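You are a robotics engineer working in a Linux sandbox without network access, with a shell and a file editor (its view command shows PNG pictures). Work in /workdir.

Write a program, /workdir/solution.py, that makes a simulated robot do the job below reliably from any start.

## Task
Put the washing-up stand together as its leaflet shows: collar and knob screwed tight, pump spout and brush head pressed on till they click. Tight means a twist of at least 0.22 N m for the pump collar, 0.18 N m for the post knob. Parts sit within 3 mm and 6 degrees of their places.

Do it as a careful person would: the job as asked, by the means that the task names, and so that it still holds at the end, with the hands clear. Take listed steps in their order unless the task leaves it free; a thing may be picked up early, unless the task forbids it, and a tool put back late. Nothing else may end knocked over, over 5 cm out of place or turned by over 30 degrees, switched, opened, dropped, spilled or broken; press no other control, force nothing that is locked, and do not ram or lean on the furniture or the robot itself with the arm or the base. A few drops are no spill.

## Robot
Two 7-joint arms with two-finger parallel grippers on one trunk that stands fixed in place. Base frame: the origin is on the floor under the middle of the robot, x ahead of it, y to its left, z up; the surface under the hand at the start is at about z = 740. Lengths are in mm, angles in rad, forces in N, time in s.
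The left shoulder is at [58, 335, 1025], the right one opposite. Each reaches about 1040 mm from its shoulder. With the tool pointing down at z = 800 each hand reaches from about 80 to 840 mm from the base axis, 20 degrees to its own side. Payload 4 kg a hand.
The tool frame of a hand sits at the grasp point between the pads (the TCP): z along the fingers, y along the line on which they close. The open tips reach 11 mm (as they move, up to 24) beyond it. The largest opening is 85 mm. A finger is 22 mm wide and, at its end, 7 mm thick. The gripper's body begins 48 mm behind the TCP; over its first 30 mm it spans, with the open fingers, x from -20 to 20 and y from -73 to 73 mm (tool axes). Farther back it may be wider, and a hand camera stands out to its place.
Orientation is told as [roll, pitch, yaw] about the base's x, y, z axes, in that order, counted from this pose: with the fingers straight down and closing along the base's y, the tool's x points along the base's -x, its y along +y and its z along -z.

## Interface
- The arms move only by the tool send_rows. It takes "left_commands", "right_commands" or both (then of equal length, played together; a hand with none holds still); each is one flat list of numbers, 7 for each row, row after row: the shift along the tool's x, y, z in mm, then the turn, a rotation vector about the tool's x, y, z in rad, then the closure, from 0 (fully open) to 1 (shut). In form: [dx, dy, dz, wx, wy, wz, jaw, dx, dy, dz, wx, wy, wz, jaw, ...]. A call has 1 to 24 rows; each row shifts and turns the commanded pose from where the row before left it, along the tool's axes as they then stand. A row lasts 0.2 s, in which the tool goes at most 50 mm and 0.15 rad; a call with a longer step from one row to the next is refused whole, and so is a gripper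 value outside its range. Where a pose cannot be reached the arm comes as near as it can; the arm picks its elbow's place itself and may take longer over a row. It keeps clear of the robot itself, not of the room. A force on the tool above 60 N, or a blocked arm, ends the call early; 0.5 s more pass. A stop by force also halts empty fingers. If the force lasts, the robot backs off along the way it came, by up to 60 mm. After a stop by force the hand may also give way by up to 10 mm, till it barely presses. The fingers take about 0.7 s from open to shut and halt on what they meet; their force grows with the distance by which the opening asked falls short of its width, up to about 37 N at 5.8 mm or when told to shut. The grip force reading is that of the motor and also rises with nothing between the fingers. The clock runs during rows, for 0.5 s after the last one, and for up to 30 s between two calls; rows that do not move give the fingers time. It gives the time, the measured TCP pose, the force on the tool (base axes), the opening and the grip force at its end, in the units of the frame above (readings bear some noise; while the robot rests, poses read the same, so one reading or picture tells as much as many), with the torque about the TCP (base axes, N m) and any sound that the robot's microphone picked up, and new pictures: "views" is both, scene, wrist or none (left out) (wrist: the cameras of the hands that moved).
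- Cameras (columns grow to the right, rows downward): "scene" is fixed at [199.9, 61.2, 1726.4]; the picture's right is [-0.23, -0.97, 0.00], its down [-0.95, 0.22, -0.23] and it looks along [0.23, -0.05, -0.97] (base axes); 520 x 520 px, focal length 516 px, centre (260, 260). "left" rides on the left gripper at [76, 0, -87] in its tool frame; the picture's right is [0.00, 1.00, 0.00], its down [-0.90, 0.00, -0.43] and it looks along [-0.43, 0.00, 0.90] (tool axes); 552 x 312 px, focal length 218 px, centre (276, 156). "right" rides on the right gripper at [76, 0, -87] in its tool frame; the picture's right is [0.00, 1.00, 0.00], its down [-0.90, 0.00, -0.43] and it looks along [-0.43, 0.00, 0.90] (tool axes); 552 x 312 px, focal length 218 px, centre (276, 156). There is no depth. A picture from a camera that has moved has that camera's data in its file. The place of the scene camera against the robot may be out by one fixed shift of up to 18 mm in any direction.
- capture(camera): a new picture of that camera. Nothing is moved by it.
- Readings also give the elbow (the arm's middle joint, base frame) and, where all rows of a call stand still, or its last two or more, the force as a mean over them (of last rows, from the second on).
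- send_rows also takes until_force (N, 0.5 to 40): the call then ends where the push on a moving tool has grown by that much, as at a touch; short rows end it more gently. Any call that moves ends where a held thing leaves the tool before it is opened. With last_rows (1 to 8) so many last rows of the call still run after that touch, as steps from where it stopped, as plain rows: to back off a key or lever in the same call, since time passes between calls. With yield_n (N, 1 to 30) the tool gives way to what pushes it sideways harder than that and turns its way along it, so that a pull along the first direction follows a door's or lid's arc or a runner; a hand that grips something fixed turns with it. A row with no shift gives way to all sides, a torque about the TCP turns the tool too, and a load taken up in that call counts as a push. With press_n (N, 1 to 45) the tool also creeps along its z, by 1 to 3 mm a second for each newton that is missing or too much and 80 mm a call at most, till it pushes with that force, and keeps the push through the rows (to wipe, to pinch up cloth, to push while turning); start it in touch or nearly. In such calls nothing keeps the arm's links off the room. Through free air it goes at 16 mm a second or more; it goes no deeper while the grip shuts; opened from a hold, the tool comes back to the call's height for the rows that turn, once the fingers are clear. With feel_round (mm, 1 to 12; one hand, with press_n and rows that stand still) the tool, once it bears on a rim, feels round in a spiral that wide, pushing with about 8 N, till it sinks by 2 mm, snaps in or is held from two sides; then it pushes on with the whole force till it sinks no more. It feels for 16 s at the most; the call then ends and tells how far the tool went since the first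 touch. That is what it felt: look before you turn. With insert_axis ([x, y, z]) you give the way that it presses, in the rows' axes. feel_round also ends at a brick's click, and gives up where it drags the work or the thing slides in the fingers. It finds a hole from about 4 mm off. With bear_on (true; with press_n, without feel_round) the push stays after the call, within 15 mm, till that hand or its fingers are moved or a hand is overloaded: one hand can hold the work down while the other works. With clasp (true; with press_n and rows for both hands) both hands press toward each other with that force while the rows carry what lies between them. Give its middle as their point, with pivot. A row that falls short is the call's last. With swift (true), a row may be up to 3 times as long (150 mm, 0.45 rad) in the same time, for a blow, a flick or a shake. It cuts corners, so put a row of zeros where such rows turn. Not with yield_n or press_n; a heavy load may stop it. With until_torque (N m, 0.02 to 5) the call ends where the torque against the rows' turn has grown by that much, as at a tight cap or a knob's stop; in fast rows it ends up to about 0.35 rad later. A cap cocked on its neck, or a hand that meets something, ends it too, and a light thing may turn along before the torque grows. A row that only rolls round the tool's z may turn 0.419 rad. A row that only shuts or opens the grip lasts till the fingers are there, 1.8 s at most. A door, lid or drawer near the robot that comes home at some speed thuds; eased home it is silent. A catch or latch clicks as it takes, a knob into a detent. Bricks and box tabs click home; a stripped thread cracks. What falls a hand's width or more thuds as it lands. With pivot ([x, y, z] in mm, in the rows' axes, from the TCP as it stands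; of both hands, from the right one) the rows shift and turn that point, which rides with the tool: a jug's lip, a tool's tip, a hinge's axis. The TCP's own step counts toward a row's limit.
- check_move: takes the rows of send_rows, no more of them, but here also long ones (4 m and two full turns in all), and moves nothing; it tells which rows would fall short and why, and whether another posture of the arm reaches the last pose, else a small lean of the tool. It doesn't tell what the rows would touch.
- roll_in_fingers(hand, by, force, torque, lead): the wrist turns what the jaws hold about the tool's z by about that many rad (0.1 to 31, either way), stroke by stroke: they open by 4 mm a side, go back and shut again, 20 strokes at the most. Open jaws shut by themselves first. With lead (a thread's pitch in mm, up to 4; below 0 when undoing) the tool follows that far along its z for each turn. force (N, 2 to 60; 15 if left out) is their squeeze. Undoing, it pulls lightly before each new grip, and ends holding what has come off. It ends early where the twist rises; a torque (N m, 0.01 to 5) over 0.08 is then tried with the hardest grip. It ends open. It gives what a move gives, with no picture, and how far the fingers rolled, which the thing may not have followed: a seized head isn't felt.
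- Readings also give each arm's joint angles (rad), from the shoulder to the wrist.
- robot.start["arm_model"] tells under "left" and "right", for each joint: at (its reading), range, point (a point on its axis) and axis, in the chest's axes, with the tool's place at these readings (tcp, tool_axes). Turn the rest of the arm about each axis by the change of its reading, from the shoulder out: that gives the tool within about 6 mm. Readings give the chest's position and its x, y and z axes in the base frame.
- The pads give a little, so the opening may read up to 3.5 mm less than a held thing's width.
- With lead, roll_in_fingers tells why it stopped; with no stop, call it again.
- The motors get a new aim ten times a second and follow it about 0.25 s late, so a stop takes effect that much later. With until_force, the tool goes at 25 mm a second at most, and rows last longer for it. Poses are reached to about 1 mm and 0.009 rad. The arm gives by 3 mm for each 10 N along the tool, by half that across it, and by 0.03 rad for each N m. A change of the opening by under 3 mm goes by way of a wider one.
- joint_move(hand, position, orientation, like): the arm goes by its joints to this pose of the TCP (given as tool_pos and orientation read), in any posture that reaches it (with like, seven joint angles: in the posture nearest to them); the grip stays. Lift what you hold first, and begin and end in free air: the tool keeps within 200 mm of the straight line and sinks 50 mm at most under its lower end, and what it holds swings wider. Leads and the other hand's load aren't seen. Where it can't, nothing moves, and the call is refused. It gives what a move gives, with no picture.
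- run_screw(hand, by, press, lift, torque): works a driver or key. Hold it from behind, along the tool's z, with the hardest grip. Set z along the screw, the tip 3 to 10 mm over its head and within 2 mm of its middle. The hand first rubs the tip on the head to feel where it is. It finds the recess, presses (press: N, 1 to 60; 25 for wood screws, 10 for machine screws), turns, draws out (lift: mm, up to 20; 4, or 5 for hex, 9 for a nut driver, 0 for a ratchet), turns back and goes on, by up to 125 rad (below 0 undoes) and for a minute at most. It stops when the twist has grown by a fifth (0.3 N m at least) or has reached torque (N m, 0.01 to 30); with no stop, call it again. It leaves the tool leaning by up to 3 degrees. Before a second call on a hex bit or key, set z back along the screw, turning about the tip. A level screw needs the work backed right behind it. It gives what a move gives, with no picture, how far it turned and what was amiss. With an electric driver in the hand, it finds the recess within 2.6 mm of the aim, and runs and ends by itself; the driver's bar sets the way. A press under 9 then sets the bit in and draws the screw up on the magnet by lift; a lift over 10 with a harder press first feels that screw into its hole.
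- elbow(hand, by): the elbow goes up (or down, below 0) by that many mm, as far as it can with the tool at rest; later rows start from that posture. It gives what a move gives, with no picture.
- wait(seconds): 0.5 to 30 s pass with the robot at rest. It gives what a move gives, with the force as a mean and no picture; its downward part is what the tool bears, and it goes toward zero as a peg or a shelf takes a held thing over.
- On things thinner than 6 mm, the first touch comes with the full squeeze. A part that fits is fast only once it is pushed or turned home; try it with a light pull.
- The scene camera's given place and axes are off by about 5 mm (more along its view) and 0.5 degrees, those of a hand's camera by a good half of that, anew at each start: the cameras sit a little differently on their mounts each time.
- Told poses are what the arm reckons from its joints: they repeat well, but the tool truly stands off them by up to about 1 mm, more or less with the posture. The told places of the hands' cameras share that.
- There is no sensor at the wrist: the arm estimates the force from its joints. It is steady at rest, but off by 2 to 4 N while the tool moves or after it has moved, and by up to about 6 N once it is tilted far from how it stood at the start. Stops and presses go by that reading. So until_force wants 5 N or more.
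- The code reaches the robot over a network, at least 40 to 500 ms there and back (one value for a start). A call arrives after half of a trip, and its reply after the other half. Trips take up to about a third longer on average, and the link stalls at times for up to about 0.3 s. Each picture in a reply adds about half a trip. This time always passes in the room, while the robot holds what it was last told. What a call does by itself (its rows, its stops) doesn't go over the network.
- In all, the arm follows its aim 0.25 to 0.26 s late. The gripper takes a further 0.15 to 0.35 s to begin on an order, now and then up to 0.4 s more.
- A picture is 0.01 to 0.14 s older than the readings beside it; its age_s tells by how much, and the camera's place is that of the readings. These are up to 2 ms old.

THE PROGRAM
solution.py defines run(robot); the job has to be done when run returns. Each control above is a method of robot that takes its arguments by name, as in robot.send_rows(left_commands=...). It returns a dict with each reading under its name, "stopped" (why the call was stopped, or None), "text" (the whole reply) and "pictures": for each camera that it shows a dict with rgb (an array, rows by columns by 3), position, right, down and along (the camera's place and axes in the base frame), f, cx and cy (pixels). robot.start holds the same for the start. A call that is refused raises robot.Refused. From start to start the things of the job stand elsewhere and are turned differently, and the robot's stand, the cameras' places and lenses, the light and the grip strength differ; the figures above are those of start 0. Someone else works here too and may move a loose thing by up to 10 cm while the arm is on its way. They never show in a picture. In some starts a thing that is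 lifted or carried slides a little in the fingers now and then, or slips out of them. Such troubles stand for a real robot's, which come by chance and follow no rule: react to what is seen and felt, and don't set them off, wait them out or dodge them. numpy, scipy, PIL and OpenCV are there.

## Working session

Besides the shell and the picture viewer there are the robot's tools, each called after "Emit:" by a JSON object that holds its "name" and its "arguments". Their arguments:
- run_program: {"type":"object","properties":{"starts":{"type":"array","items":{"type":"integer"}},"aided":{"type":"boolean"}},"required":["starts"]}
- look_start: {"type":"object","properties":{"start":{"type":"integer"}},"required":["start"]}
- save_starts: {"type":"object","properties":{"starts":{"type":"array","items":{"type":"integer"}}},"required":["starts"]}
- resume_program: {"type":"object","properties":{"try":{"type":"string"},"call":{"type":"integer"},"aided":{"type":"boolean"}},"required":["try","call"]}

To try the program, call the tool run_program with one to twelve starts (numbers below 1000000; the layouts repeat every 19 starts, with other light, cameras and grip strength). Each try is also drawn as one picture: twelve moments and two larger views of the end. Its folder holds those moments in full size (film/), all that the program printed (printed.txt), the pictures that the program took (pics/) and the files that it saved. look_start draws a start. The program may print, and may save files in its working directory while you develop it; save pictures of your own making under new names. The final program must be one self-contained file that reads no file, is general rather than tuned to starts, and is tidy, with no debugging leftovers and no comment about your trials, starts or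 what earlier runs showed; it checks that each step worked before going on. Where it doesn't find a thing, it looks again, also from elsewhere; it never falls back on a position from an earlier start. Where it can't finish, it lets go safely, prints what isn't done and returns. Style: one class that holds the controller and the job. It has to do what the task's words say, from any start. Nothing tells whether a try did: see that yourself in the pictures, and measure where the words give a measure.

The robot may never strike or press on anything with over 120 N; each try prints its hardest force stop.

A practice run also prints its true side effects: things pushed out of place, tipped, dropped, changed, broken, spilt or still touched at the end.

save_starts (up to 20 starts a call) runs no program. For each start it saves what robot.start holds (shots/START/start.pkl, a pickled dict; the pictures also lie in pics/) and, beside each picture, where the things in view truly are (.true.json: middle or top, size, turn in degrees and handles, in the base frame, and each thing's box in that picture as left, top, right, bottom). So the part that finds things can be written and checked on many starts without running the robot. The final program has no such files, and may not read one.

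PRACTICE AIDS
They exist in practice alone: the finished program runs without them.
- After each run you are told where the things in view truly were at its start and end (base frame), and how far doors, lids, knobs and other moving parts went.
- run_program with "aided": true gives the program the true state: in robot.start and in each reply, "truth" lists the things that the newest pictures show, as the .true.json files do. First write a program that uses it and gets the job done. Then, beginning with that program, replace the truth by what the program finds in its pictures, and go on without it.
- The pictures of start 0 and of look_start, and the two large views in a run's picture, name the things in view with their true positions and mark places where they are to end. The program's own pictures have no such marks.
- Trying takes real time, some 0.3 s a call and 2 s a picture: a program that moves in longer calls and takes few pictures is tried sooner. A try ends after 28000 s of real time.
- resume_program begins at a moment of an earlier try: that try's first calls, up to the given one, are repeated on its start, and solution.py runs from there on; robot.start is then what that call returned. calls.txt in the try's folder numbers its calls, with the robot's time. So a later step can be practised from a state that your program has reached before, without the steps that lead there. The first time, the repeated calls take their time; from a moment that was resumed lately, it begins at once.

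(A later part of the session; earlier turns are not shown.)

```bash
cd /workdir && cat src/h_fit.py src/e_control.py
```

```text
    # ------------------------------------------------------------- fitting

    def standing_proud(self, hand):
        """How far the load stands above its place."""
        return (self.tool(hand) @ hand.load.pose)[2, 3] - self.home_of(hand.load)[2, 3]

    def aim(self, hand, turned, height):
        """The tool's pose that holds the load so high above its place."""
        return shifted(self.home_of(hand.load) @ turned, height * UP) @ inverse(hand.load.pose)

    def measure_place(self, thing, views):
        """Measures the stand, and the part of it that the thing goes on; tells whether they are there."""
        host = self.parts[thing.on]
        seen = self.measure(self.base, views, CLOSE_BY * [1, 1, 0, 1, 1, 1])
        return host is not self.base and self.measure(host, views, SEATED + host.sway) or seen

    def line_up(self, hand, turned):
        """Brings the load to just above the mouth of its place."""
        thing = hand.load
        for _ in range(4):
            views = self.study(hand, self.aim(hand, turned, thing.depth + HOVER))
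            self.check_grip(hand, views)
            if self.notice_changes(hand, views):
                continue
            if not self.measure_place(thing, views):
                self.find_again(self.base, hand)
                continue
            for height in (8, 2.5):
                if self.follow(hand, [self.aim(hand, turned, thing.depth + height)], 5, until_force=12)["stopped"]:
                    break
            return
        raise RuntimeError(f"the place for the {thing.name} is not to be made out")

    def sink(self, hand, till):
        """Lowers the load with a light push, feeling round where it catches; tells whether it got there."""
        catches = 0
        while catches < 2:
            before = self.standing_proud(hand)
            self.press(hand, LIGHT_PUSH, np.clip((before - till) / 7 + 1.2, 1.2, 3))
            if self.standing_proud(hand) > max(till, before - 6):
                before = self.standing_proud(hand)
                self.press(hand, LIGHT_PUSH, 1, feel_round=3)
                catches += 1 if self.standing_proud(hand) < before - 1.5 else 2
            if self.standing_proud(hand) <= till:
                return self.standing_proud(hand) > -4
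        return False

    def seat(self, hand, turned):
        """Slides the load into its place as far as it goes with a light push."""
        thing = hand.load
        self.clicked = False
        for _ in range(4):
            self.line_up(hand, turned)
            if thing.depth > 50:
                self.follow(hand, [self.aim(hand, turned, 32)], 5, until_force=9)
            if self.sink(hand, thing.loose + 2.5) or self.clicked:
                return
            self.ease_off(hand)
            self.shift(hand, (thing.depth + HOVER - self.standing_proud(hand)) * UP, 8)
        raise RuntimeError(f"the {thing.name} does not go into its place")

    def click(self, hand):
        """Presses the load on till it clicks: first in the grip, then with the finger tips on its top."""
        thing, grip = hand.load, hand.load.pose
        for force in (13, 17):
            if not self.clicked:
                self.press(hand, force, 1.6)
        self.release(hand)
        if not self.clicked:
            above = self.tool(hand)
            self.set_gap(hand, 0)
            self.follow(hand, [thing.pose @ inverse(grip)], 5, until_force=8)
            for force in (20, 30, 40):
                if not self.clicked:
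                    self.press(hand, force, 1.4)
            self.follow(hand, [above], 10)
            self.set_gap(hand, 60)
        return self.clicked

    def wrist_room(self, hand, spot, gap):
        """The widest span of the wrist's roll in which the hand, standing at the spot, is clear."""
        rolls = np.pi + STROKE * np.linspace(-0.5, 0.5, 13)
        now, obstacles = posture(hand, self.tool(hand)), self.obstacles(hand)
        spans, count = ndimage.label([self.clearance(tool_pose(spot, now.heading + roll), gap, obstacles) > 1
                                      for roll in rolls])
        free = rolls[spans == 1 + np.bincount(spans)[1:].argmax()] if count else []
        return (free[0], free[-1]) if len(free) > 2 else now.roll + np.array([-0.2, 0.2])

    def screw(self, hand):
        """Turns the load down its thread, stroke by stroke, till it has twice resisted more than its twist."""
        self.ease_off(hand)
        thing = self.unload(hand)
        grasp = thing.grasps[0].pose
        lowest = (self.home_of(thing) @ grasp)[:3, 3]
        end, begin = self.wrist_room(hand, lowest, thing.width + OPEN_WIDE)
        stops, sunk = [False], 0
        while sum(stops[-3:]) < 2 and sunk < 2 * thing.loose:
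            stroke = float(np.clip(posture(hand, self.tool(hand)).roll - end, 0.3, 0.8 if stops[-1] else STROKE))
            reply = self.call("roll_in_fingers", hand=hand.name, by=stroke, force=60, lead=thing.lead,
                              torque=thing.twist * (1.6 if stops[-1] else 1.35))
            if self.gap(hand) < thing.width:
                self.shift(hand, 2 * HOVER * UP)
                raise LookupError(f"the {thing.name} has come off")
            stops.append("twist" in str(reply["stopped"]))
            sunk += thing.lead * stroke / (2 * np.pi)
            hand.closure = 1 - self.gap(hand) / 85
            spot = lowest + max(0, thing.loose - 1 - sunk) * UP
            start = tool_pose(spot, posture(hand, tool_pose(spot, 0)).heading + begin)
            self.follow(hand, swing(hand, self.tool(hand), self.roll(hand), start))
        self.follow(hand, [self.tool(hand) @ clear_of(thing, inverse(grasp))], 12)
        return sum(stops[-3:]) == 2

    def in_place(self, thing, hand, turned):
        """Looks at the thing from two sides; tells whether it sits where it belongs."""
        thing.pose = self.home_of(thing) @ turned
        views = self.study(hand, self.tool(hand))
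        self.measure_place(thing, views)
        thing.pose = self.home_of(thing) @ turned
        free = copy(thing)
        if not self.measure(free, views, SEATED + thing.sway, ANYHOW):
            raise LookupError(f"the {thing.name} is not in its place")
        offset = inverse(thing.pose) @ free.pose
        miss = np.linalg.norm((carry(offset, thing.middle) - thing.middle) * (1, 1, 0.6))  # height is seen less well
        askew = np.linalg.norm(turn_vector(offset)) if thing.symmetry else lean_of(offset)
        if miss < NEAR_ENOUGH and askew < SQUARE_ENOUGH:
            self.measure(thing, views, SEATED + thing.sway)
            return True
        thing.pose = free.pose
        return False

    def fasten(self, hand):
        """Makes the seated load fast in the way that it needs, and lets go; tells whether it is fast."""
        if hand.load.twist:
            return self.screw(hand)
        if hand.load.loose:
            return self.click(hand)
        self.release(hand)
        return True

    # ----------------------------------------------------------------- job

    def fetch(self, thing):
        """Brings the thing into its place, by way of the table where it must be turned first; gives the plan."""
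        for _ in range(10):
            self.known.clear()
            direct = self.plan_home(thing)
            plan = direct or self.plan_detour(thing)
            if plan is None:
                break
            with suppress(LookupError):
                if self.take(thing, plan):
                    if direct:
                        self.seat(plan.hand, plan.turned)
                        return plan
                    self.set_down(plan.hand, plan.goal @ plan.turned)
                if self.inspect(thing):
                    continue
            self.find_again(thing, plan.hand)
        raise RuntimeError(f"neither hand can bring the {thing.name} to its place")

    def mount(self, thing):
        """Fetches one part and fixes it in its place, starting afresh where that fails."""
        self.unmoved, self.shunned = ["leaflet"], []
        for attempt in range(4):
            for hand in (self.left, self.right):
                if hand.load:
                    self.put_aside(hand)
            if attempt or thing.pose is None:
                self.find_again(thing, self.left if thing.pose is None or thing.pose[1, 3] > 0 else self.right)
            try:
                plan = self.fetch(thing)
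                fast = self.fasten(plan.hand)
                thing.fitted = self.in_place(thing, plan.hand, plan.turned) and fast
            except (LookupError, RuntimeError) as trouble:
                fault = str(trouble)
                continue
            if thing.fitted:
                return
            fault = f"the {thing.name} does not sit {'right' if fast else 'fast'}"
            if thing.twist or thing.loose and fast:
                break
        raise RuntimeError(fault)

    def withdraw(self, hand):
        """Puts down what the hand still holds and takes the hand clear."""
        with suppress(RuntimeError, LookupError):
            if hand.load:
                self.put_aside(hand)
        with suppress(RuntimeError, LookupError):
            if hand.load:
                self.shift(hand, (TABLE - self.tool(hand)[2, 3]) * UP, until_force=LIGHT_PUSH)
                self.release(hand)
            self.park(hand)

    def run(self):
        try:
            self.survey()
            for hand in (self.right, self.left):
                self.calibrate(hand)
            for name in STEPS:
                self.mount(self.parts[name])
            print("The stand is assembled.")
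        except (RuntimeError, self.robot.Refused) as trouble:
            print(f"Stopped: {trouble}. Not done:", ", ".join(n for n in STEPS if not self.parts[n].fitted))
        for hand in (self.left, self.right):
            self.withdraw(hand)


def run(robot):
    StandAssembler(robot).run()


class StandAssembler:
    """The controller and the job. A step that cannot be finished raises RuntimeError."""

    def __init__(self, robot):
        self.robot = robot
        self.state = dict(robot.start)
        self.parts = make_parts()
        self.base = self.parts["base"]
        self.clicked = False  # whether a catch was last heard to take rather than to let go
        self.bare, self.foreign = np.zeros(AREA_CELLS, bool), np.zeros((0, 3))
        self.left = self.make_hand("left", 1, (420, 370, 1250))
        self.right = self.make_hand("right", -1, (380, -520, 1200))
        self.left_bound = max(self.left.shoulder[1] + 125, self.tool(self.left)[1, 3] + 60)
        self.known = {}  # what planning has worked out since anything last moved
        self.unmoved = []  # things that are not to be doubted during this step
        self.shunned = []  # postures in which an arm failed during this step

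    def make_hand(self, name, side, rest):
        chest = pose(self.state["chest position"], np.transpose(self.state["chest axes"]))
        model = self.state["arm_model"][name]
        hand = Record(name=name, side=side, rest=tool_pose(rest, np.pi), closure=0.0, load=None, tare=0.0,
                      chest=chest, model=model, shoulder=carry(chest, model["point"][1]))
        hand.told_mount = inverse(self.tool(hand)) @ self.told_camera(self.state["pictures"][name])
        hand.mount = hand.told_mount.copy()
        return hand

    # ------------------------------------------------------------ readings

    def call(self, control, **arguments):
        reply = getattr(self.robot, control)(**arguments)
        self.state.update(reply)
        heard = reply["text"].partition("heard:")[2].partition("\n")[0]
        snap, pop = max(heard.rfind("snap"), heard.rfind("click")), heard.rfind("pop")
        self.clicked = self.clicked if snap == pop else snap > pop
        return reply

    def tool(self, hand):
        rot = Rotation.from_euler("xyz", self.state[hand.name + "_orientation"]).as_matrix()
        return pose(self.state[hand.name + "_tool_pos"], rot @ TOOL_DOWN)

    def gap(self, hand):
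        return float(np.clip(self.state[hand.name + "_finger_gap"], 0, 85))

    def arm(self, hand):
        return linkage(hand, self.state[hand.name + "_joint angles"])

    def roll(self, hand):
        return np.pi - hand.side * self.arm(hand).joints[6]

    def other(self, hand):
        return self.left if hand is self.right else self.right

    @staticmethod
    def told_camera(picture):
        axes = np.column_stack([picture["right"], picture["down"], picture["along"]])
        return pose(picture["position"], Rotation.from_matrix(axes).as_matrix())

    def view(self, hand, picture):
        return make_view(picture, hand, self.tool(hand), self.gap(hand))

    def look(self, hand):
        self.call("wait", seconds=0.5)
        return self.view(hand, self.call("capture", camera=hand.name)["pictures"][hand.name])

    # -------------------------------------------------------------- motion

    def send(self, hand, rows, **options):
        """Plays the rows; raises LookupError if the load has left the fingers."""
        reply = self.call("send_rows", **{hand.name + "_commands": rows}, **options)
        if hand.load and reply["stopped"] and not options:
            self.call("wait", seconds=0.7)
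        if hand.load and self.gap(hand) < 3:
            raise LookupError(f"the {self.unload(hand).name} has left the fingers")
        return reply

    def unload(self, hand):
        thing = hand.load
        thing.pose, thing.pivot, thing.held, hand.load = self.tool(hand) @ thing.pose, np.zeros(3), False, None
        return thing

    def follow(self, hand, path, step=40, **options):
        """Moves along the poses; gives the last reply."""
        rows = rows_along(self.tool(hand), path, hand.closure, step)
        for chunk in np.array_split(np.array(rows), -(-len(rows) // 24)):
            reply = self.send(hand, chunk.ravel().tolist(), **options)
            if reply["stopped"]:
                break
        return reply

    def shift(self, hand, by, step=20, **options):
        return self.follow(hand, [shifted(self.tool(hand), by)], step, **options)

    def press(self, hand, force, seconds, **options):
        """Pushes straight down with that force."""
        rows = [0, 0, 0, 0, 0, 0, hand.closure] * round(seconds / 0.2)
        down = -UP @ self.tool(hand)[:3, :3]
        return self.send(hand, rows, press_n=force + hand.tare, insert_axis=down.tolist(), **options)

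    def ease_off(self, hand):
        """Takes the spring out of the arm after a push."""
        push = self.state[hand.name + "_force"][2] - hand.tare
        if push > 3:
            self.shift(hand, ARM_GIVE * (push - 2) * UP, 3)

    def set_gap(self, hand, gap):
        hand.closure = float(np.clip(1 - gap / 85, 0, 1))
        return self.follow(hand, [self.tool(hand)])

    def standing(self, but=()):
        names = [p.name for p in but]
        return [p for p in self.parts.values() if p.pose is not None and not p.held and p.name not in names]

    @staticmethod
    def loads(views):
        hand = views[-1].hand
        return [hand.load] if hand.load and all(view.hand is hand for view in views) else []

    def obstacles(self, hand, but=()):
        other = self.other(hand)
        clouds = [carry(p.pose, p.cloud) for p in self.standing(but)]
        return np.concatenate(clouds + [self.foreign, carry(other.rest, HAND_CLOUD)])

    def clearance(self, tool, gap, obstacles, load=None, grip=None):
        """The least distance, up to 40, from the hand and its load to the obstacles."""
        least = 40.0
        for shape, frame in [(hand_shape(gap), tool)] + ([(load.shape, tool @ grip)] if load else []):
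            solids = [s for s in shape if not s.hole]
            outline = carry(frame, corners(solids))
            least = min(least, self.left_bound + 20 - outline[:, 1].max())
            near = obstacles[obstacles[:, 2] > outline[:, 2].min() - least]
            near = near[np.all((near > outline.min(0) - least) & (near < outline.max(0) + least), axis=1)]
            if len(near):
                least = min(least, distance(solids, carry(inverse(frame), near)).min())
        return least

    def route(self, hand, start, roll, goal, gap, load=None, grip=None):
        """A short clear way: up, across and down. None if there is none."""
        obstacles = self.obstacles(hand, [load] if load else [])
        a, b = start[:3, 3], goal[:3, 3]
        aside = unit(np.cross(UP, b - a + [1e-3, 0, 0]))[:2]
        inward = hand.shoulder[:2] + [380, -130 * hand.side]
        ways = [(0, None, 1), (200, None, 4), (300, inward, 1), (400, inward, 4)]  # extra length, via, righting
        ways += [(40 + abs(d), (a + b)[:2] / 2 + d * aside, 1) for d in (-140, -90, -45, 45, 90, 140)]
        lowest = TABLE + (170 if load is None and np.linalg.norm((b - a)[:2]) > 100 else 0)
        heights = np.arange(np.clip(max(a[2], b[2]), lowest, TABLE + 300), TABLE + 441, 20)
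        ends = min(self.clearance(end, gap, obstacles, load, grip) for end in (start, goal))
        small = np.linalg.norm(b - a) < 100 and np.linalg.norm(turn_vector(inverse(start) @ goal)) < 0.3
        for margin in (min(20, ends - 1) if small else 20, min(8, ends - 1)):
            for height, (_, *way) in sorted(product(heights, ways), key=lambda option: 2 * option[0] + option[1][0]):
                lifted = [raised(hand, end, height) for end in (start, goal)]
                path = [lifted[0]] + swing(hand, lifted[0], roll, lifted[1], *way)
                if all(reachable(hand, step) for step in path[1:-1]) and all(
                        self.clearance(path[k], gap, obstacles, load, grip) >= margin
                        for k in np.argsort(np.arange(len(path)) * 0.382 % 1)):
                    return path + [goal]
        return None

    def travel(self, hand, goal):
        """Takes the hand to the goal round whatever stands between."""
        if goal is not hand.rest:
            self.park(self.other(hand))
        load = hand.load
        for _ in range(3):
            self.unwind(hand)
            path = self.route(hand, self.tool(hand), self.roll(hand), goal, self.gap(hand),
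                              load, load.pose if load else None)
            if path is None:
                break
            went = self.glide(hand, path)
            miss = inverse(self.tool(hand)) @ goal
            if went and np.linalg.norm(miss[:3, 3]) < 6 and np.linalg.norm(turn_vector(miss)) < 3 * DEG:
                return
            self.shift(hand, 30 * UP)
            self.swing_elbow(hand, [])
        self.shunned.append((hand.name, posture(hand, goal)))
        raise RuntimeError(f"the {hand.name} hand finds no clear way")

    def outlook(self, hand, arm, path):
        """The arm's unease at each pose of the path."""
        arms = accumulate(path, lambda before, goal: rehearsed(hand, before, goal), initial=arm)
        return np.array([unease(hand, later, self.left_bound) for later in arms])

    def glide(self, hand, path):
        """Follows the path, pausing to swing the elbow where the arm would get uneasy; False if it was stopped."""
        while True:
            ahead = self.outlook(hand, self.arm(hand), path)[1:]
            back = (self.tool(hand) - path[0])[:3, 3]
            if ahead[0] > 1 and np.linalg.norm(back) > 50:
                path, count = [shifted(path[0], back / 2)] + path, 1
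            else:
                ahead[-1] *= 2  # the work at the goal needs room to spare
                count = max(1, np.argmax(np.append(ahead, 2) > 1))
            stopped, path = self.follow(hand, path[:count])["stopped"], path[count:]
            if stopped or not path:
                return not stopped
            self.swing_elbow(hand, path[:4])

    def swing_elbow(self, hand, path):
        """Takes the arm to the easiest posture for the path, in steps so small that the tool hardly stirs."""
        tool, now = self.tool(hand), self.arm(hand)
        best = Record(cost=self.outlook(hand, now, path).mean() - 0.15, arms=[])
        for sense in (-1, 1):
            arms = list(self_motion(hand, now, sense))
            for count in range(1, len(arms) + 1):
                cost = self.outlook(hand, arms[count - 1], path).mean() + 0.005 * count
                best = min(best, Record(cost=cost, arms=arms[:count]), key=COST)
        for arm in reversed(best.arms[::-3]):
            self.repose(hand, tool, arm.joints)

    def repose(self, hand, tool, joints):
        """Moves by the joints to the pose, in the posture nearest to these angles."""
        orientation = Rotation.from_matrix(tool[:3, :3] @ TOOL_DOWN).as_euler("xyz")
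        with suppress(self.robot.Refused):
            self.call("joint_move", hand=hand.name, position=tool[:3, 3].tolist(),
                      orientation=orientation.tolist(), like=np.array(joints).tolist())

    def unwind(self, hand):
        """Turns a shoulder or wrist that is bent over backward half a turn round, high above the table."""
        if min(self.arm(hand).joints[[1, 5]]) < 0:
            tool = tool_pose((430, 190 * hand.side, TABLE + 340), np.pi)
            self.follow(hand, [raised(hand, self.tool(hand), tool[2, 3])])
            top = posture(hand, tool)
            self.repose(hand, tool, [0.7, 0.25, 0.4, 1.5, -0.1, top.bend, hand.side * (np.pi - top.roll)])

    def park(self, hand):
        if np.linalg.norm(self.tool(hand)[:3, 3] - hand.rest[:3, 3]) > 20:
            self.travel(hand, hand.rest)
```

```bash
cd /workdir && cat dev/hooks.py && cat dev/build.sh && (time ONLY="19:27 29:26" timeout 500 python3 dev/synth.py 19 29) 2>&1 | tail -12
```

```text
import pickle, time, traceback
np.set_printoptions(precision=2, suppress=True, linewidth=220)
_LOG = open('log.txt', 'w')
def log(*a):
    print(*a, file=_LOG, flush=True)
TN = {'base':'stand base','block':'packing block','leaflet':'stand leaflet','flask':'soap flask','grid':'sponge grid','pot':'brush pot','insert':'pump insert','handle':'brush handle','collar':'pump collar','spout':'pump spout','head':'brush head','post':'square post','bar':'cloth bar','knob':'post knob'}
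class Dev(StandAssembler):
    nview = 0; ncall = 0
    def __init__(s, robot):
        s.T = {t['name']: t for t in robot.start.get('truth') or []}
        super().__init__(robot)
    def call(s, control, **a):
        r = super().call(control, **a); s.ncall += 1
        for t in r.get('truth') or []: s.T[t['name']] = t
        h = a.get('hand') or ('left' if 'left_commands' in a else 'right' if 'right_commands' in a else None)
        extra = [l for l in r['text'].split('\n') if not l.startswith(('time_s', 'left_', 'right_', 'chest', 'left joints', 'right joints', 'taken', 'stops so far', 'hardest press'))]
        if h and control != 'check_move':
            log(f"  #{s.ncall} {s.state['time_s']:.0f}s {control.replace('send_rows', '')} {h[0]}", *[(f'{len(v) // 7}r' if 'commands' in k else f'{k}={v}') for k, v in a.items() if k not in ('hand', 'insert_axis', 'position', 'orientation', 'like')], '|', *s.state[h + '_tool_pos'], '|', *(np.degrees(s.state[h + '_orientation']).round(1)), 'F', *np.round(s.state[h + '_force']).astype(int), 'Tz', s.state[h + '_torque'][2], 'g', s.state[h + '_finger_gap'], 'j', ','.join(f'{q:.1f}' for q in s.state[h + '_joint angles']), 'u', round(unease(getattr(s, h), s.arm(getattr(s, h)), s.left_bound), 2), 'el', round(s.state[h + '_elbow'][1]), *[e.replace("the force on the tool changed by as much as was asked; the commanded pose now lies on the row's line, as far along as the tool got", 'TOUCH') for e in extra])
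        elif extra: log(f'  #{s.ncall}', control, *extra)
        return r
    def view(s, hand, picture):
        v = super().view(hand, picture); v.index = s.nview
        pickle.dump(dict(pic=picture, hand=hand.name, tool=v.tool, gap=s.gap(hand), mount=hand.mount, tone=getattr(hand, 'table_tone', None), T=dict(s.T), ncall=s.ncall,
                         parts={n: (p.pose, p.held, p.fitted) for n, p in s.parts.items()}), open(f'v{s.nview:03d}.pkl', 'wb'))
        log(f'  view {s.nview} {hand.name}'); s.nview += 1
        return v
    def search(s, thing, views, *a, **k):
        _POL.clear(); t0 = time.time(); r = super().search(thing, views, *a, **k)
        log('search', thing.name, r, f'{time.time() - t0:.0f}s', *([[v.index for v in views], *_POL] if k else []), *([round(belief(thing, views, s.standing()), 2), s.vs(thing)] if r else [])); return r
    def measure(s, thing, views, *a, **k):
        p0 = thing.pose; _FITS.clear(); r = super().measure(thing, views, *a, **k)
        log('measure', thing.name + '*' * thing.held, r, [v.index for v in views], *[f'{b:.2f}{(q @ [*thing.pivot, 1] - p0 @ [*thing.pivot, 1])[:3].round(1)}' for b, q in _FITS], s.vs(thing, views[-1].tool)); return r
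    def vs(s, p, tool=None):
        if p.pose is None: return 'nowhere'
        if p.held and tool is None: tool = s.tool(s.left if s.left.load else s.right)
        q = tool @ p.pose if p.held else p.pose
        t = s.T.get(TN[p.name]); c = carry(q, np.mean(bounds(p.shape), 0))
        return f"at {c.round(1)} y{yaw_of(q) / DEG:.1f} l{lean_of(q) / DEG:.1f}" + (f" | err {(c - t['centre']).round(1)} y{t['yaw']} l{t['tilt']}" if t else '')
    def checkpoint(s, name):
        hs = {h.name: {k: (v.name if k == 'load' and v else v) for k, v in vars(h).items()} for h in (s.left, s.right)}
        ps = {n: {k: v for k, v in vars(p).items() if k in ('pose', 'held', 'fitted', 'pivot')} for n, p in s.parts.items()}
        pickle.dump(dict(hands=hs, parts=ps, T=s.T, misc={k: v for k, v in vars(s).items() if k in ('left_bound', 'bare', 'foreign', 'clicked', 'ncall', 'nview')}), open(f'cp_{name}.pkl', 'wb'))
        log('== checkpoint', name, 'call', s.ncall, 't', s.state['time_s'])
    def restore(s, blob):
        import base64
        d = pickle.loads(base64.b64decode(blob)); vars(s).update(d['misc']); s.T = {**d['T'], **s.T}
        for n, v in d['parts'].items(): vars(s.parts[n]).update(v)
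        for h in (s.left, s.right):
            d['hands'][h.name].pop('rest'); vars(h).update(d['hands'][h.name]); h.load = s.parts[h.load] if h.load else None
    def take(s, thing, r):
        log('take', thing.name, r.hand.name, round(float(r.cost), 1), 'tilt', round(float(180 - lean_of(thing.pose @ r.grasp.pose) / DEG)), 'lean', round(float(np.arcsin(abs((thing.pose @ r.grasp.pose)[2, 1])) / DEG)), 'w', r.grasp.width, 'spare', round(r.opening - r.grasp.width), 'to', r.goal[:3, 3].round(), round(float(lean_of(r.turned) / DEG)))
        ok = super().take(thing, r)
        if not ok: log('TAKE FAILED', thing.name)
        else: log('held', thing.name, carry(thing.pose, thing.pivot), turn_vector(thing.pose @ r.grasp.pose) / DEG, 'force', s.state[r.hand.name + '_gripper_force'])
        return ok
    def mount(s, thing):
        super().mount(thing); s.checkpoint(thing.name)
    def sink(s, hand, till):
        r = super().sink(hand, till)
        if not r: s.look(hand); log('SINK FAILED', hand.load.name, s.vs(hand.load))
        return r
    def press(s, hand, *a, **k):
        r = super().press(hand, *a, **k)
        if hand.load and hand.load.on: log('press', hand.load.name, np.round(a, 1), k, 'left', (s.tool(hand) @ hand.load.pose)[:3, 3] - s.home_of(hand.load)[:3, 3], 'F', r[hand.name + '_force'])
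        return r
    def find_again(s, thing, hand):
        log('FIND AGAIN', thing.name, s.vs(thing)); return super().find_again(thing, hand)
    def calibrate(s, h):
        m = h.mount; super().calibrate(h); log('calib', h.name, h.mount[:3, 3] - m[:3, 3], turn_vector(inverse(m) @ h.mount) / DEG)
    def in_place(s, thing, hand, turned):
        r = super().in_place(thing, hand, turned); o = inverse(s.home_of(thing) @ turned) @ thing.pose
        log('in_place' if r else 'NOT IN PLACE', thing.name, o[:3, 3].round(1), (turn_vector(o) / DEG).round(1)); return r
    def plan_detour(s, thing):
        t0 = time.time(); r = super().plan_detour(thing); log('detour' if r else 'NO PLAN', thing.name, f'{time.time() - t0:.0f}s', s.vs(thing))
        if not r: s.checkpoint('noplan_' + thing.name)
        return r
    def travel(s, hand, goal):
        try: return super().travel(hand, goal)
        except RuntimeError: log('NO WAY', hand.name, goal[:3, 3].round(), round(180 - lean_of(goal) / DEG), posture(hand, goal)); s.checkpoint(f'noway_{s.ncall}'); pickle.dump((goal, {k: v for k, v in s.state.items() if k != 'pictures'}), open(f'noway_{s.ncall}.pkl', 'wb')); raise
    def withdraw(s, hand):
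        log('withdraw', hand.name); return super().withdraw(hand)
_FITS = []; _refined = refined; _print = print
def refined(*a):
    r = _refined(*a); _FITS.append((r.belief, r.pose)); return r
_POL = []; _polished = polished
def polished(t, f, *a):
    r = _polished(t, f, *a); _POL.append(f'{lean_of(r.pose) / DEG:.0f}@{carry(r.pose, t.cloud)[:, 2].min() - TABLE:.0f}:{r.belief:.2f}'); return r
def print(*a, **k):
    _print(*a, **k)
    if not k: log('PRINT', *a)
def begin(robot):
    if STATE:
        r = robot.wait(seconds=0.5); st = pickle.loads(__import__('base64').b64decode(START))
        for k, v in {**st, **{k: v for k, v in r.items() if k != 'pictures'}}.items(): robot.start[k] = v
    s = Dev(robot)
    if STATE: s.restore(STATE); s.ncall += 1
    return s
#!/bin/bash
# build.sh [devfile [checkpoint.pkl]]
cd /workdir
if [ -n "$1" ]; then
python3 - "$2" > /tmp/state.py <<'P'
import sys,base64,pickle
f=sys.argv[1]
if f:
    st=pickle.load(open('/workdir/shots/0/start.pkl','rb'))
    st={'arm_model':st['arm_model'],'pictures':{k:{a:b for a,b in v.items() if a!='rgb'} for k,v in st['pictures'].items()}}
    print('STATE =',base64.b64encode(open(f,'rb').read())); print('START =',base64.b64encode(pickle.dumps(st)))
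    print('resume at call',pickle.load(open(f,'rb'))['misc']['ncall'],file=sys.stderr)
else: print('STATE = None')
P
cat $(LC_ALL=C ls src/*.py) dev/hooks.py /tmp/state.py $1 > solution.py; else cat $(LC_ALL=C ls src/*.py) > solution.py; fi
python3 -m py_compile solution.py && wc -l solution.py
19:27 bar l17@-0 ok 3v:0.90/1 38s
29:26 post l113@0 ok 3v:0.94/1 19s

real	0m59.990s
user	1m3.661s
sys	0m0.618s
```

```bash
cd /workdir && dev/build.sh dev/x_drop.py
```

```text
1919 solution.py
```

Emit:
{"name": "run_program", "arguments": {"starts": [200,201,202,203,204,205,206,207,208,209,215,216], "aided": true}}

```text
start 200: the program ran to its end; ended at 1913 s after 861 calls; force stops 0; side effects: none; picture: runs/029_start200/film.png
truly, at the start (base frame, mm): stand base middle [450.0, 54.0, 753.0], turned -88.0 degrees; soap flask middle [246.0, 15.0, 787.0], turned 78.0 degrees; pump insert middle [466.0, -196.0, 798.0], turned -95.0 degrees; sponge grid middle [257.0, 146.0, 748.0], turned -88.0 degrees; brush pot middle [331.0, 76.0, 761.0], turned 141.0 degrees; brush handle middle [295.0, -250.0, 801.0], turned 25.0 degrees; square post middle [461.0, -251.0, 867.0], turned -95.0 degrees; cloth bar middle [316.0, -136.0, 753.0], turned 13.0 degrees; pump collar middle [592.0, 299.0, 748.0], turned -70.0 degrees; pump spout middle [433.0, 268.0, 752.0], turned -144.0 degrees; brush head middle [430.0, -324.0, 758.0], turned 107.0 degrees; post knob middle [402.0, 343.0, 749.0], turned -63.0 degrees; packing block middle [464.0, -223.0, 775.0], turned -95.0 degrees; stand leaflet middle [701.0, -30.0, 873.0], turned -85.0 degrees; link piece middle [545.0, -295.0, 747.0], turned -90.0 degrees; power block middle [615.0, -297.0, 751.0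], turned -90.0 degrees
truly, at the end (base frame, mm): stand base middle [450.0, 54.0, 753.0], turned -88.0 degrees; soap flask middle [435.0, 139.0, 799.0], turned 93.0 degrees; sponge grid middle [426.0, 54.0, 768.0], turned -88.0 degrees; brush pot middle [440.0, -30.0, 773.0], turned 35.0 degrees; brush handle middle [440.0, -30.0, 820.0], turned 53.0 degrees; square post middle [486.0, 56.0, 843.0], turned -1.0 degrees; cloth bar middle [485.0, 56.0, 929.0], turned -91.0 degrees; pump collar middle [435.0, 139.0, 844.0], turned -82.0 degrees; pump spout middle [422.0, 139.0, 876.0], turned -88.0 degrees; brush head middle [440.0, -30.0, 888.0], turned -146.0 degrees; post knob middle [486.0, 56.0, 937.0], turned 177.0 degrees
The stand is assembled.

start 201: the program ran to its end; ended at 1911 s after 741 calls; force stops 0; side effects: none; picture: runs/029_start201/film.png
truly, at the start (base frame, mm): stand base middle [610.0, 74.0, 753.0], turned -90.0 degrees; soap flask middle [501.0, 262.0, 787.0], turned -14.0 degrees; pump insert middle [609.0, -125.0, 798.0], turned -112.0 degrees; sponge grid middle [363.0, 30.0, 748.0], turned -45.0 degrees; brush pot middle [451.0, -55.0, 761.0], turned 90.0 degrees; brush handle middle [337.0, -138.0, 801.0], turned -87.0 degrees; square post middle [589.0, -177.0, 867.0], turned -112.0 degrees; cloth bar middle [502.0, 75.0, 753.0], turned -104.0 degrees; pump collar middle [406.0, 335.0, 748.0], turned 134.0 degrees; pump spout middle [382.0, 206.0, 752.0], turned -153.0 degrees; brush head middle [409.0, -141.0, 758.0], turned -52.0 degrees; post knob middle [515.0, -64.0, 749.0], turned 15.0 degrees; packing block middle [599.0, -151.0, 775.0], turned -112.0 degrees; link piece middle [645.0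, -295.0, 747.0], turned -90.0 degrees
truly, at the end (base frame, mm): stand base middle [609.0, 74.0, 753.0], turned -90.0 degrees; soap flask middle [596.0, 159.0, 799.0], turned 2.0 degrees; sponge grid middle [585.0, 73.0, 768.0], turned -90.0 degrees; brush pot middle [596.0, -11.0, 773.0], turned 101.0 degrees; brush handle middle [596.0, -11.0, 820.0], turned -91.0 degrees; square post middle [645.0, 74.0, 843.0], turned -90.0 degrees; cloth bar middle [645.0, 74.0, 929.0], turned -90.0 degrees; pump collar middle [596.0, 159.0, 844.0], turned 109.0 degrees; pump spout middle [584.0, 159.0, 876.0], turned -90.0 degrees; brush head middle [596.0, -11.0, 888.0], turned 71.0 degrees; post knob middle [517.0, -63.0, 749.0], turned 14.0 degrees
The stand is assembled.

start 202: the program ran to its end; ended at 2636 s after 1058 calls; force stops 0; side effects: wu post on the floor; picture: runs/029_start202/film.png
truly, at the start (base frame, mm): stand base middle [528.0, 56.0, 753.0], turned -91.0 degrees; soap flask middle [654.0, -2.0, 787.0], turned -78.0 degrees; pump insert middle [636.0, -101.0, 798.0], turned -73.0 degrees; sponge grid middle [413.0, 139.0, 748.0], turned -79.0 degrees; brush pot middle [431.0, -125.0, 761.0], turned 83.0 degrees; brush handle middle [413.0, -257.0, 801.0], turned -75.0 degrees; square post middle [653.0, -155.0, 867.0], turned -73.0 degrees; cloth bar middle [379.0, -24.0, 753.0], turned -137.0 degrees; pump collar middle [647.0, 152.0, 748.0], turned -151.0 degrees; pump spout middle [335.0, 247.0, 752.0], turned -129.0 degrees; brush head middle [496.0, -193.0, 758.0], turned 75.0 degrees; post knob middle [494.0, -117.0, 749.0], turned 50.0 degrees; packing block middle [645.0, -128.0, 775.0], turned -73.0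 degrees; link piece middle [645.0, -295.0, 747.0], turned -90.0 degrees
truly, at the end (base frame, mm): stand base middle [528.0, 56.0, 753.0], turned -91.0 degrees; soap flask middle [518.0, 141.0, 799.0], turned -2.0 degrees; sponge grid middle [504.0, 56.0, 768.0], turned -92.0 degrees; brush pot middle [528.0, -41.0, 791.0], turned -3.0 degrees; brush handle middle [535.0, -98.0, 779.0], turned 139.0 degrees; square post middle [213.0, -531.0, 8.0], turned 166.0 degrees; cloth bar middle [379.0, -24.0, 753.0], turned -137.0 degrees; pump collar middle [518.0, 141.0, 844.0], turned -164.0 degrees; pump spout middle [506.0, 141.0, 876.0], turned -92.0 degrees; brush head middle [542.0, -164.0, 764.0], turned 4.0 degrees; post knob middle [494.0, -117.0, 749.0], turned 50.0 degrees
The stand is assembled.

start 203: the program ran to its end; ended at 2094 s after 989 calls; force stops 0; side effects: none; picture: runs/029_start203/film.png
truly, at the start (base frame, mm): stand base middle [566.0, 133.0, 753.0], turned -86.0 degrees; soap flask middle [567.0, 349.0, 787.0], turned -1.0 degrees; pump insert middle [482.0, -32.0, 750.0], turned -105.0 degrees; sponge grid middle [301.0, 252.0, 748.0], turned 83.0 degrees; brush pot middle [445.0, -107.0, 761.0], turned 149.0 degrees; brush handle middle [452.0, -176.0, 801.0], turned -144.0 degrees; square post middle [549.0, -131.0, 867.0], turned -95.0 degrees; cloth bar middle [334.0, 33.0, 753.0], turned -120.0 degrees; pump collar middle [387.0, 180.0, 748.0], turned -167.0 degrees; pump spout middle [464.0, 486.0, 752.0], turned -34.0 degrees; brush head middle [299.0, -85.0, 758.0], turned -4.0 degrees; post knob middle [311.0, 345.0, 749.0], turned -179.0 degrees; packing block middle [551.0, -103.0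, 775.0], turned -95.0 degrees; stand leaflet middle [791.0, 195.0, 873.0], turned -92.0 degrees
truly, at the end (base frame, mm): stand base middle [566.0, 133.0, 753.0], turned -86.0 degrees; soap flask middle [549.0, 217.0, 799.0], turned 94.0 degrees; sponge grid middle [542.0, 132.0, 768.0], turned 94.0 degrees; brush pot middle [558.0, 47.0, 773.0], turned 150.0 degrees; brush handle middle [559.0, 47.0, 820.0], turned -87.0 degrees; square post middle [602.0, 135.0, 843.0], turned -88.0 degrees; cloth bar middle [602.0, 135.0, 929.0], turned -89.0 degrees; pump collar middle [549.0, 217.0, 844.0], turned -115.0 degrees; pump spout middle [537.0, 216.0, 876.0], turned -87.0 degrees; brush head middle [559.0, 47.0, 889.0], turned 96.0 degrees; post knob middle [602.0, 135.0, 937.0], turned 145.0 degrees
The stand is assembled.

start 204: the program ran to its end; ended at 1720 s after 755 calls; force stops 0; side effects: none; picture: runs/029_start204/film.png
truly, at the start (base frame, mm): stand base middle [575.0, 33.0, 753.0], turned 92.0 degrees; soap flask middle [510.0, 282.0, 787.0], turned 105.0 degrees; pump insert middle [560.0, -150.0, 798.0], turned -77.0 degrees; sponge grid middle [368.0, 91.0, 748.0], turned -86.0 degrees; brush pot middle [470.0, -234.0, 761.0], turned 40.0 degrees; brush handle middle [460.0, -126.0, 801.0], turned -172.0 degrees; square post middle [572.0, -204.0, 867.0], turned -77.0 degrees; cloth bar middle [450.0, 46.0, 753.0], turned -83.0 degrees; pump collar middle [667.0, 316.0, 748.0], turned 56.0 degrees; pump spout middle [372.0, 209.0, 752.0], turned -141.0 degrees; brush head middle [475.0, -310.0, 758.0], turned 170.0 degrees; post knob middle [345.0, -119.0, 749.0], turned -78.0 degrees; packing block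 middle [566.0, -177.0, 775.0], turned -77.0 degrees; link piece middle [645.0, -295.0, 747.0], turned -90.0 degrees
truly, at the end (base frame, mm): stand base middle [606.0, 104.0, 753.0], turned 98.0 degrees; soap flask middle [630.0, 22.0, 799.0], turned 99.0 degrees; sponge grid middle [630.0, 107.0, 768.0], turned -82.0 degrees; brush pot middle [609.0, 190.0, 773.0], turned 69.0 degrees; brush handle middle [610.0, 190.0, 820.0], turned 79.0 degrees; square post middle [571.0, 100.0, 843.0], turned -84.0 degrees; cloth bar middle [571.0, 100.0, 929.0], turned -85.0 degrees; pump collar middle [630.0, 22.0, 844.0], turned 26.0 degrees; pump spout middle [641.0, 24.0, 876.0], turned 98.0 degrees; brush head middle [610.0, 190.0, 888.0], turned -120.0 degrees; post knob middle [571.0, 100.0, 937.0], turned 173.0 degrees
The stand is assembled.

start 205: the program ran to its end; ended at 2366 s after 1145 calls; force stops 0; side effects: wu knob on the floor; picture: runs/029_start205/film.png
truly, at the start (base frame, mm): stand base middle [478.0, 54.0, 753.0], turned 79.0 degrees; soap flask middle [531.0, 344.0, 787.0], turned -114.0 degrees; pump insert middle [570.0, -153.0, 798.0], turned -88.0 degrees; sponge grid middle [457.0, -163.0, 748.0], turned 107.0 degrees; brush pot middle [304.0, -40.0, 761.0], turned 154.0 degrees; brush handle middle [390.0, -281.0, 801.0], turned -127.0 degrees; square post middle [572.0, -209.0, 867.0], turned -88.0 degrees; cloth bar middle [365.0, -20.0, 753.0], turned -90.0 degrees; pump collar middle [311.0, 161.0, 748.0], turned 49.0 degrees; pump spout middle [466.0, 246.0, 752.0], turned -65.0 degrees; brush head middle [368.0, -213.0, 758.0], turned -57.0 degrees; post knob middle [280.0, -132.0, 749.0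], turned -40.0 degrees; packing block middle [571.0, -181.0, 775.0], turned -88.0 degrees; link piece middle [595.0, -295.0, 747.0], turned -90.0 degrees; power block middle [665.0, -297.0, 751.0], turned -90.0 degrees; stand leaflet middle [773.0, -8.0, 873.0], turned -83.0 degrees
truly, at the end (base frame, mm): stand base middle [477.0, 54.0, 753.0], turned 79.0 degrees; soap flask middle [474.0, -32.0, 799.0], turned -99.0 degrees; pump insert middle [474.0, -32.0, 822.0], turned -131.0 degrees; sponge grid middle [501.0, 49.0, 768.0], turned 79.0 degrees; brush pot middle [508.0, 134.0, 773.0], turned 110.0 degrees; brush handle middle [508.0, 135.0, 820.0], turned 129.0 degrees; square post middle [442.0, 60.0, 843.0], turned -101.0 degrees; cloth bar middle [443.0, 60.0, 929.0], turned -100.0 degrees; pump collar middle [474.0, -32.0, 844.0], turned 3.0 degrees; pump spout middle [485.0, -35.0, 876.0], turned 79.0 degrees; brush head middle [508.0, 135.0, 888.0], turned -27.0 degrees
The stand is assembled.

start 206: the program ran to its end; ended at 2509 s after 981 calls; force stops 0; side effects: none; picture: runs/029_start206/film.png
truly, at the start (base frame, mm): stand base middle [520.0, 29.0, 753.0], turned -63.0 degrees; soap flask middle [578.0, 246.0, 787.0], turned -132.0 degrees; pump insert middle [605.0, -172.0, 798.0], turned -82.0 degrees; sponge grid middle [311.0, 131.0, 748.0], turned -91.0 degrees; brush pot middle [311.0, -178.0, 761.0], turned -89.0 degrees; brush handle middle [346.0, -263.0, 801.0], turned -31.0 degrees; square post middle [613.0, -227.0, 867.0], turned -82.0 degrees; cloth bar middle [314.0, -11.0, 753.0], turned -60.0 degrees; pump collar middle [479.0, 251.0, 748.0], turned -132.0 degrees; pump spout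 middle [305.0, 227.0, 752.0], turned 25.0 degrees; brush head middle [526.0, -180.0, 758.0], turned -127.0 degrees; post knob middle [413.0, 265.0, 749.0], turned -77.0 degrees; packing block middle [609.0, -200.0, 775.0], turned -82.0 degrees; link piece middle [595.0, -295.0, 747.0], turned -90.0 degrees; power block middle [665.0, -297.0, 751.0], turned -90.0 degrees; stand leaflet middle [767.0, -1.0, 873.0], turned -90.0 degrees
truly, at the end (base frame, mm): stand base middle [520.0, 29.0, 753.0], turned -63.0 degrees; soap flask middle [471.0, 100.0, 799.0], turned 28.0 degrees; sponge grid middle [499.0, 19.0, 768.0], turned -63.0 degrees; brush pot middle [547.0, -53.0, 773.0], turned -98.0 degrees; brush handle middle [548.0, -53.0, 820.0], turned 11.0 degrees; square post middle [552.0, 45.0, 843.0], turned 116.0 degrees; cloth bar middle [552.0, 45.0, 929.0], turned -64.0 degrees; pump collar middle [471.0, 100.0, 844.0], turned -175.0 degrees; pump spout middle [459.0, 95.0, 876.0], turned -63.0 degrees; brush head middle [548.0, -53.0, 888.0], turned -112.0 degrees; post knob middle [552.0, 45.0, 937.0], turned -153.0 degrees
The stand is assembled.

start 207: the program ran to its end; ended at 3557 s after 1316 calls; force stops 0; side effects: light bar leaflet was pushed out of place; picture: runs/029_start207/film.png
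truly, at the start (base frame, mm): stand base middle [471.0, 113.0, 753.0], turned -89.0 degrees; soap flask middle [491.0, 427.0, 787.0], turned 75.0 degrees; pump insert middle [499.0, -154.0, 798.0], turned -73.0 degrees; sponge grid middle [329.0, 178.0, 748.0], turned 35.0 degrees; brush pot middle [612.0, 103.0, 761.0], turned -12.0 degrees; brush handle middle [415.0, -302.0, 801.0], turned -56.0 degrees; square post middle [516.0, -208.0, 867.0], turned -73.0 degrees; cloth bar middle [324.0, -138.0, 753.0], turned -84.0 degrees; pump collar middle [477.0, 308.0, 748.0], turned -72.0 degrees; pump spout middle [610.0, 218.0, 752.0], turned -29.0 degrees; brush head middle [391.0, -208.0, 758.0], turned 141.0 degrees; post knob middle [361.0, 62.0, 749.0], turned 156.0 degrees; packing block middle [507.0, -181.0, 775.0], turned -73.0 degrees; link piece middle [595.0, -245.0, 747.0], turned -90.0 degrees; power block middle [665.0, -247.0, 751.0], turned -90.0 degrees
truly, at the end (base frame, mm): stand base middle [471.0, 113.0, 753.0], turned -89.0 degrees; soap flask middle [458.0, 197.0, 799.0], turned 91.0 degrees; pump insert middle [457.0, 197.0, 822.0], turned -139.0 degrees; sponge grid middle [447.0, 112.0, 768.0], turned 91.0 degrees; brush pot middle [460.0, 26.0, 773.0], turned -10.0 degrees; brush handle middle [460.0, 26.0, 820.0], turned -47.0 degrees; square post middle [507.0, 113.0, 843.0], turned 1.0 degrees; cloth bar middle [507.0, 113.0, 929.0], turned -90.0 degrees; pump collar middle [477.0, 308.0, 748.0], turned -72.0 degrees; pump spout middle [610.0, 218.0, 752.0], turned -29.0 degrees; brush head middle [460.0, 26.0, 888.0], turned 155.0 degrees; post knob middle [507.0, 113.0, 937.0], turned -156.0 degrees
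The stand is assembled.

start 208: the program ran to its end; ended at 2277 s after 1043 calls; force stops 0; side effects: none; picture: runs/029_start208/film.png
truly, at the start (base frame, mm): stand base middle [429.0, 60.0, 753.0], turned -93.0 degrees; soap flask middle [551.0, 77.0, 787.0], turned 122.0 degrees; pump insert middle [528.0, -130.0, 750.0], turned 176.0 degrees; sponge grid middle [332.0, 267.0, 748.0], turned -21.0 degrees; brush pot middle [321.0, -275.0, 761.0], turned 157.0 degrees; brush handle middle [604.0, -238.0, 801.0], turned -108.0 degrees; square post middle [461.0, -262.0, 867.0], turned -80.0 degrees; cloth bar middle [325.0, -8.0, 753.0], turned -83.0 degrees; pump collar middle [288.0, 156.0, 748.0], turned -39.0 degrees; pump spout middle [538.0, 340.0, 752.0], turned 124.0 degrees; brush head middle [356.0, -155.0, 758.0], turned 124.0 degrees; post knob middle [371.0, 343.0, 749.0], turned 156.0 degrees; packing block middle [455.0, -234.0, 775.0], turned -80.0 degrees; stand leaflet middle [706.0, 31.0, 873.0], turned -88.0 degrees; link piece middle [545.0, -295.0, 747.0], turned -90.0 degrees
truly, at the end (base frame, mm): stand base middle [429.0, 60.0, 753.0], turned -93.0 degrees; soap flask middle [421.0, 145.0, 799.0], turned 178.0 degrees; sponge grid middle [405.0, 61.0, 768.0], turned -93.0 degrees; brush pot middle [411.0, -24.0, 773.0], turned -22.0 degrees; brush handle middle [412.0, -24.0, 820.0], turned 101.0 degrees; square post middle [465.0, 58.0, 843.0], turned -5.0 degrees; cloth bar middle [465.0, 58.0, 929.0], turned -95.0 degrees; pump collar middle [421.0, 145.0, 844.0], turned -2.0 degrees; pump spout middle [410.0, 146.0, 876.0], turned -93.0 degrees; brush head middle [412.0, -24.0, 888.0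], turned 67.0 degrees; post knob middle [465.0, 58.0, 937.0], turned 44.0 degrees
The stand is assembled.

start 209: the program ran to its end; ended at 3056 s after 1146 calls; force stops 0; side effects: none; picture: runs/029_start209/film.png
truly, at the start (base frame, mm): stand base middle [516.0, 54.0, 753.0], turned -90.0 degrees; soap flask middle [506.0, 309.0, 787.0], turned 169.0 degrees; pump insert middle [516.0, -165.0, 798.0], turned -91.0 degrees; sponge grid middle [385.0, 175.0, 748.0], turned -154.0 degrees; brush pot middle [626.0, -131.0, 761.0], turned 124.0 degrees; brush handle middle [644.0, -211.0, 801.0], turned -10.0 degrees; square post middle [515.0, -221.0, 867.0], turned -91.0 degrees; cloth bar middle [411.0, -69.0, 753.0], turned -97.0 degrees; pump collar middle [622.0, 328.0, 748.0], turned -6.0 degrees; pump spout middle [391.0, 299.0, 752.0], turned 85.0 degrees; brush head middle [337.0, -44.0, 758.0], turned 32.0 degrees; post knob middle [661.0, -44.0, 749.0], turned -98.0 degrees; packing block middle [516.0, -193.0, 775.0], turned -91.0 degrees; link piece middle [645.0, -295.0, 747.0], turned -90.0 degrees
truly, at the end (base frame, mm): stand base middle [516.0, 54.0, 753.0], turned -90.0 degrees; soap flask middle [601.0, 436.0, 766.0], turned 46.0 degrees; pump insert middle [516.0, -165.0, 798.0], turned -91.0 degrees; sponge grid middle [492.0, 54.0, 768.0], turned -89.0 degrees; brush pot middle [626.0, -131.0, 761.0], turned 124.0 degrees; brush handle middle [644.0, -211.0, 801.0], turned -10.0 degrees; square post middle [552.0, 54.0, 843.0], turned -91.0 degrees; cloth bar middle [552.0, 54.0, 929.0], turned -92.0 degrees; pump collar middle [622.0, 328.0, 748.0], turned -6.0 degrees; pump spout middle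 [391.0, 299.0, 752.0], turned 85.0 degrees; brush head middle [337.0, -44.0, 758.0], turned 32.0 degrees; post knob middle [552.0, 54.0, 937.0], turned 12.0 degrees
The stand is assembled.

start 215: the program ran to its end; ended at 2097 s after 930 calls; force stops 0; side effects: wu spout is still touched; picture: runs/029_start215/film.png
truly, at the start (base frame, mm): stand base middle [431.0, 43.0, 753.0], turned -92.0 degrees; soap flask middle [553.0, 339.0, 787.0], turned 87.0 degrees; pump insert middle [524.0, -129.0, 750.0], turned -60.0 degrees; sponge grid middle [395.0, 342.0, 748.0], turned 151.0 degrees; brush pot middle [342.0, -203.0, 761.0], turned -71.0 degrees; brush handle middle [554.0, 97.0, 801.0], turned 77.0 degrees; square post middle [474.0, -237.0, 867.0], turned -101.0 degrees; cloth bar middle [262.0, -192.0, 753.0], turned 95.0 degrees; pump collar middle [315.0, 136.0, 748.0], turned 171.0 degrees; pump spout middle [346.0, 218.0, 752.0], turned -6.0 degrees; brush head middle [301.0, 52.0, 758.0], turned 30.0 degrees; post knob middle [432.0, 249.0, 749.0], turned -172.0 degrees; packing block middle [479.0, -210.0, 775.0], turned -101.0 degrees; link piece middle [545.0, -295.0, 747.0], turned -90.0 degrees; stand leaflet middle [715.0, 41.0, 873.0], turned -93.0 degrees; power block middle [615.0, -297.0, 751.0], turned -90.0 degrees
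truly, at the end (base frame, mm): stand base middle [431.0, 43.0, 753.0], turned -92.0 degrees; soap flask middle [422.0, 129.0, 799.0], turned -90.0 degrees; pump insert middle [421.0, 128.0, 822.0], turned 147.0 degrees; sponge grid middle [407.0, 44.0, 768.0], turned 89.0 degrees; brush pot middle [415.0, -42.0, 773.0], turned -74.0 degrees; brush handle middle [415.0, -42.0, 820.0], turned 56.0 degrees; square post middle [467.0, 42.0, 843.0], turned -2.0 degrees; cloth bar middle [458.0, 1.0, 777.0], turned 94.0 degrees; pump collar middle [422.0, 129.0, 844.0], turned -141.0 degrees; pump spout middle [109.0, 302.0, 756.0], turned -75.0 degrees; brush head middle [415.0, -42.0, 888.0], turned 72.0 degrees; post knob middle [432.0, 249.0, 749.0], turned -172.0 degrees
The stand is assembled.

start 216: the program ran to its end; ended at 1945 s after 905 calls; force stops 0; side effects: none; picture: runs/029_start216/film.png
truly, at the start (base frame, mm): stand base middle [427.0, 79.0, 753.0], turned -88.0 degrees; soap flask middle [563.0, 63.0, 787.0], turned -161.0 degrees; pump insert middle [548.0, -72.0, 750.0], turned -21.0 degrees; sponge grid middle [548.0, 319.0, 748.0], turned -88.0 degrees; brush pot middle [316.0, -87.0, 761.0], turned 157.0 degrees; brush handle middle [324.0, 60.0, 801.0], turned -120.0 degrees; square post middle [495.0, -148.0, 867.0], turned -108.0 degrees; cloth bar middle [368.0, 299.0, 753.0], turned -93.0 degrees; pump collar middle [280.0, 210.0, 748.0], turned 91.0 degrees; pump spout middle [285.0, 118.0, 752.0], turned 100.0 degrees; brush head middle [397.0, -320.0, 758.0], turned -153.0 degrees; post knob middle [293.0, -175.0, 749.0], turned -33.0 degrees; packing block middle [504.0, -121.0, 775.0], turned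 -108.0 degrees; link piece middle [545.0, -295.0, 747.0], turned -90.0 degrees; power block middle [615.0, -297.0, 751.0], turned -90.0 degrees; stand leaflet middle [734.0, 56.0, 873.0], turned -97.0 degrees
truly, at the end (base frame, mm): stand base middle [427.0, 79.0, 753.0], turned -88.0 degrees; soap flask middle [412.0, 163.0, 799.0], turned -177.0 degrees; sponge grid middle [403.0, 77.0, 768.0], turned -88.0 degrees; brush pot middle [416.0, -7.0, 773.0], turned -158.0 degrees; brush handle middle [416.0, -7.0, 820.0], turned 82.0 degrees; square post middle [463.0, 80.0, 843.0], turned -89.0 degrees; cloth bar middle [463.0, 79.0, 929.0], turned 90.0 degrees; pump collar middle [412.0, 163.0, 844.0], turned 138.0 degrees; pump spout middle [400.0, 163.0, 876.0], turned -89.0 degrees; brush head middle [416.0, -7.0, 888.0], turned 9.0 degrees; post knob middle [463.0, 80.0, 937.0], turned -92.0 degrees
The stand is assembled.
```

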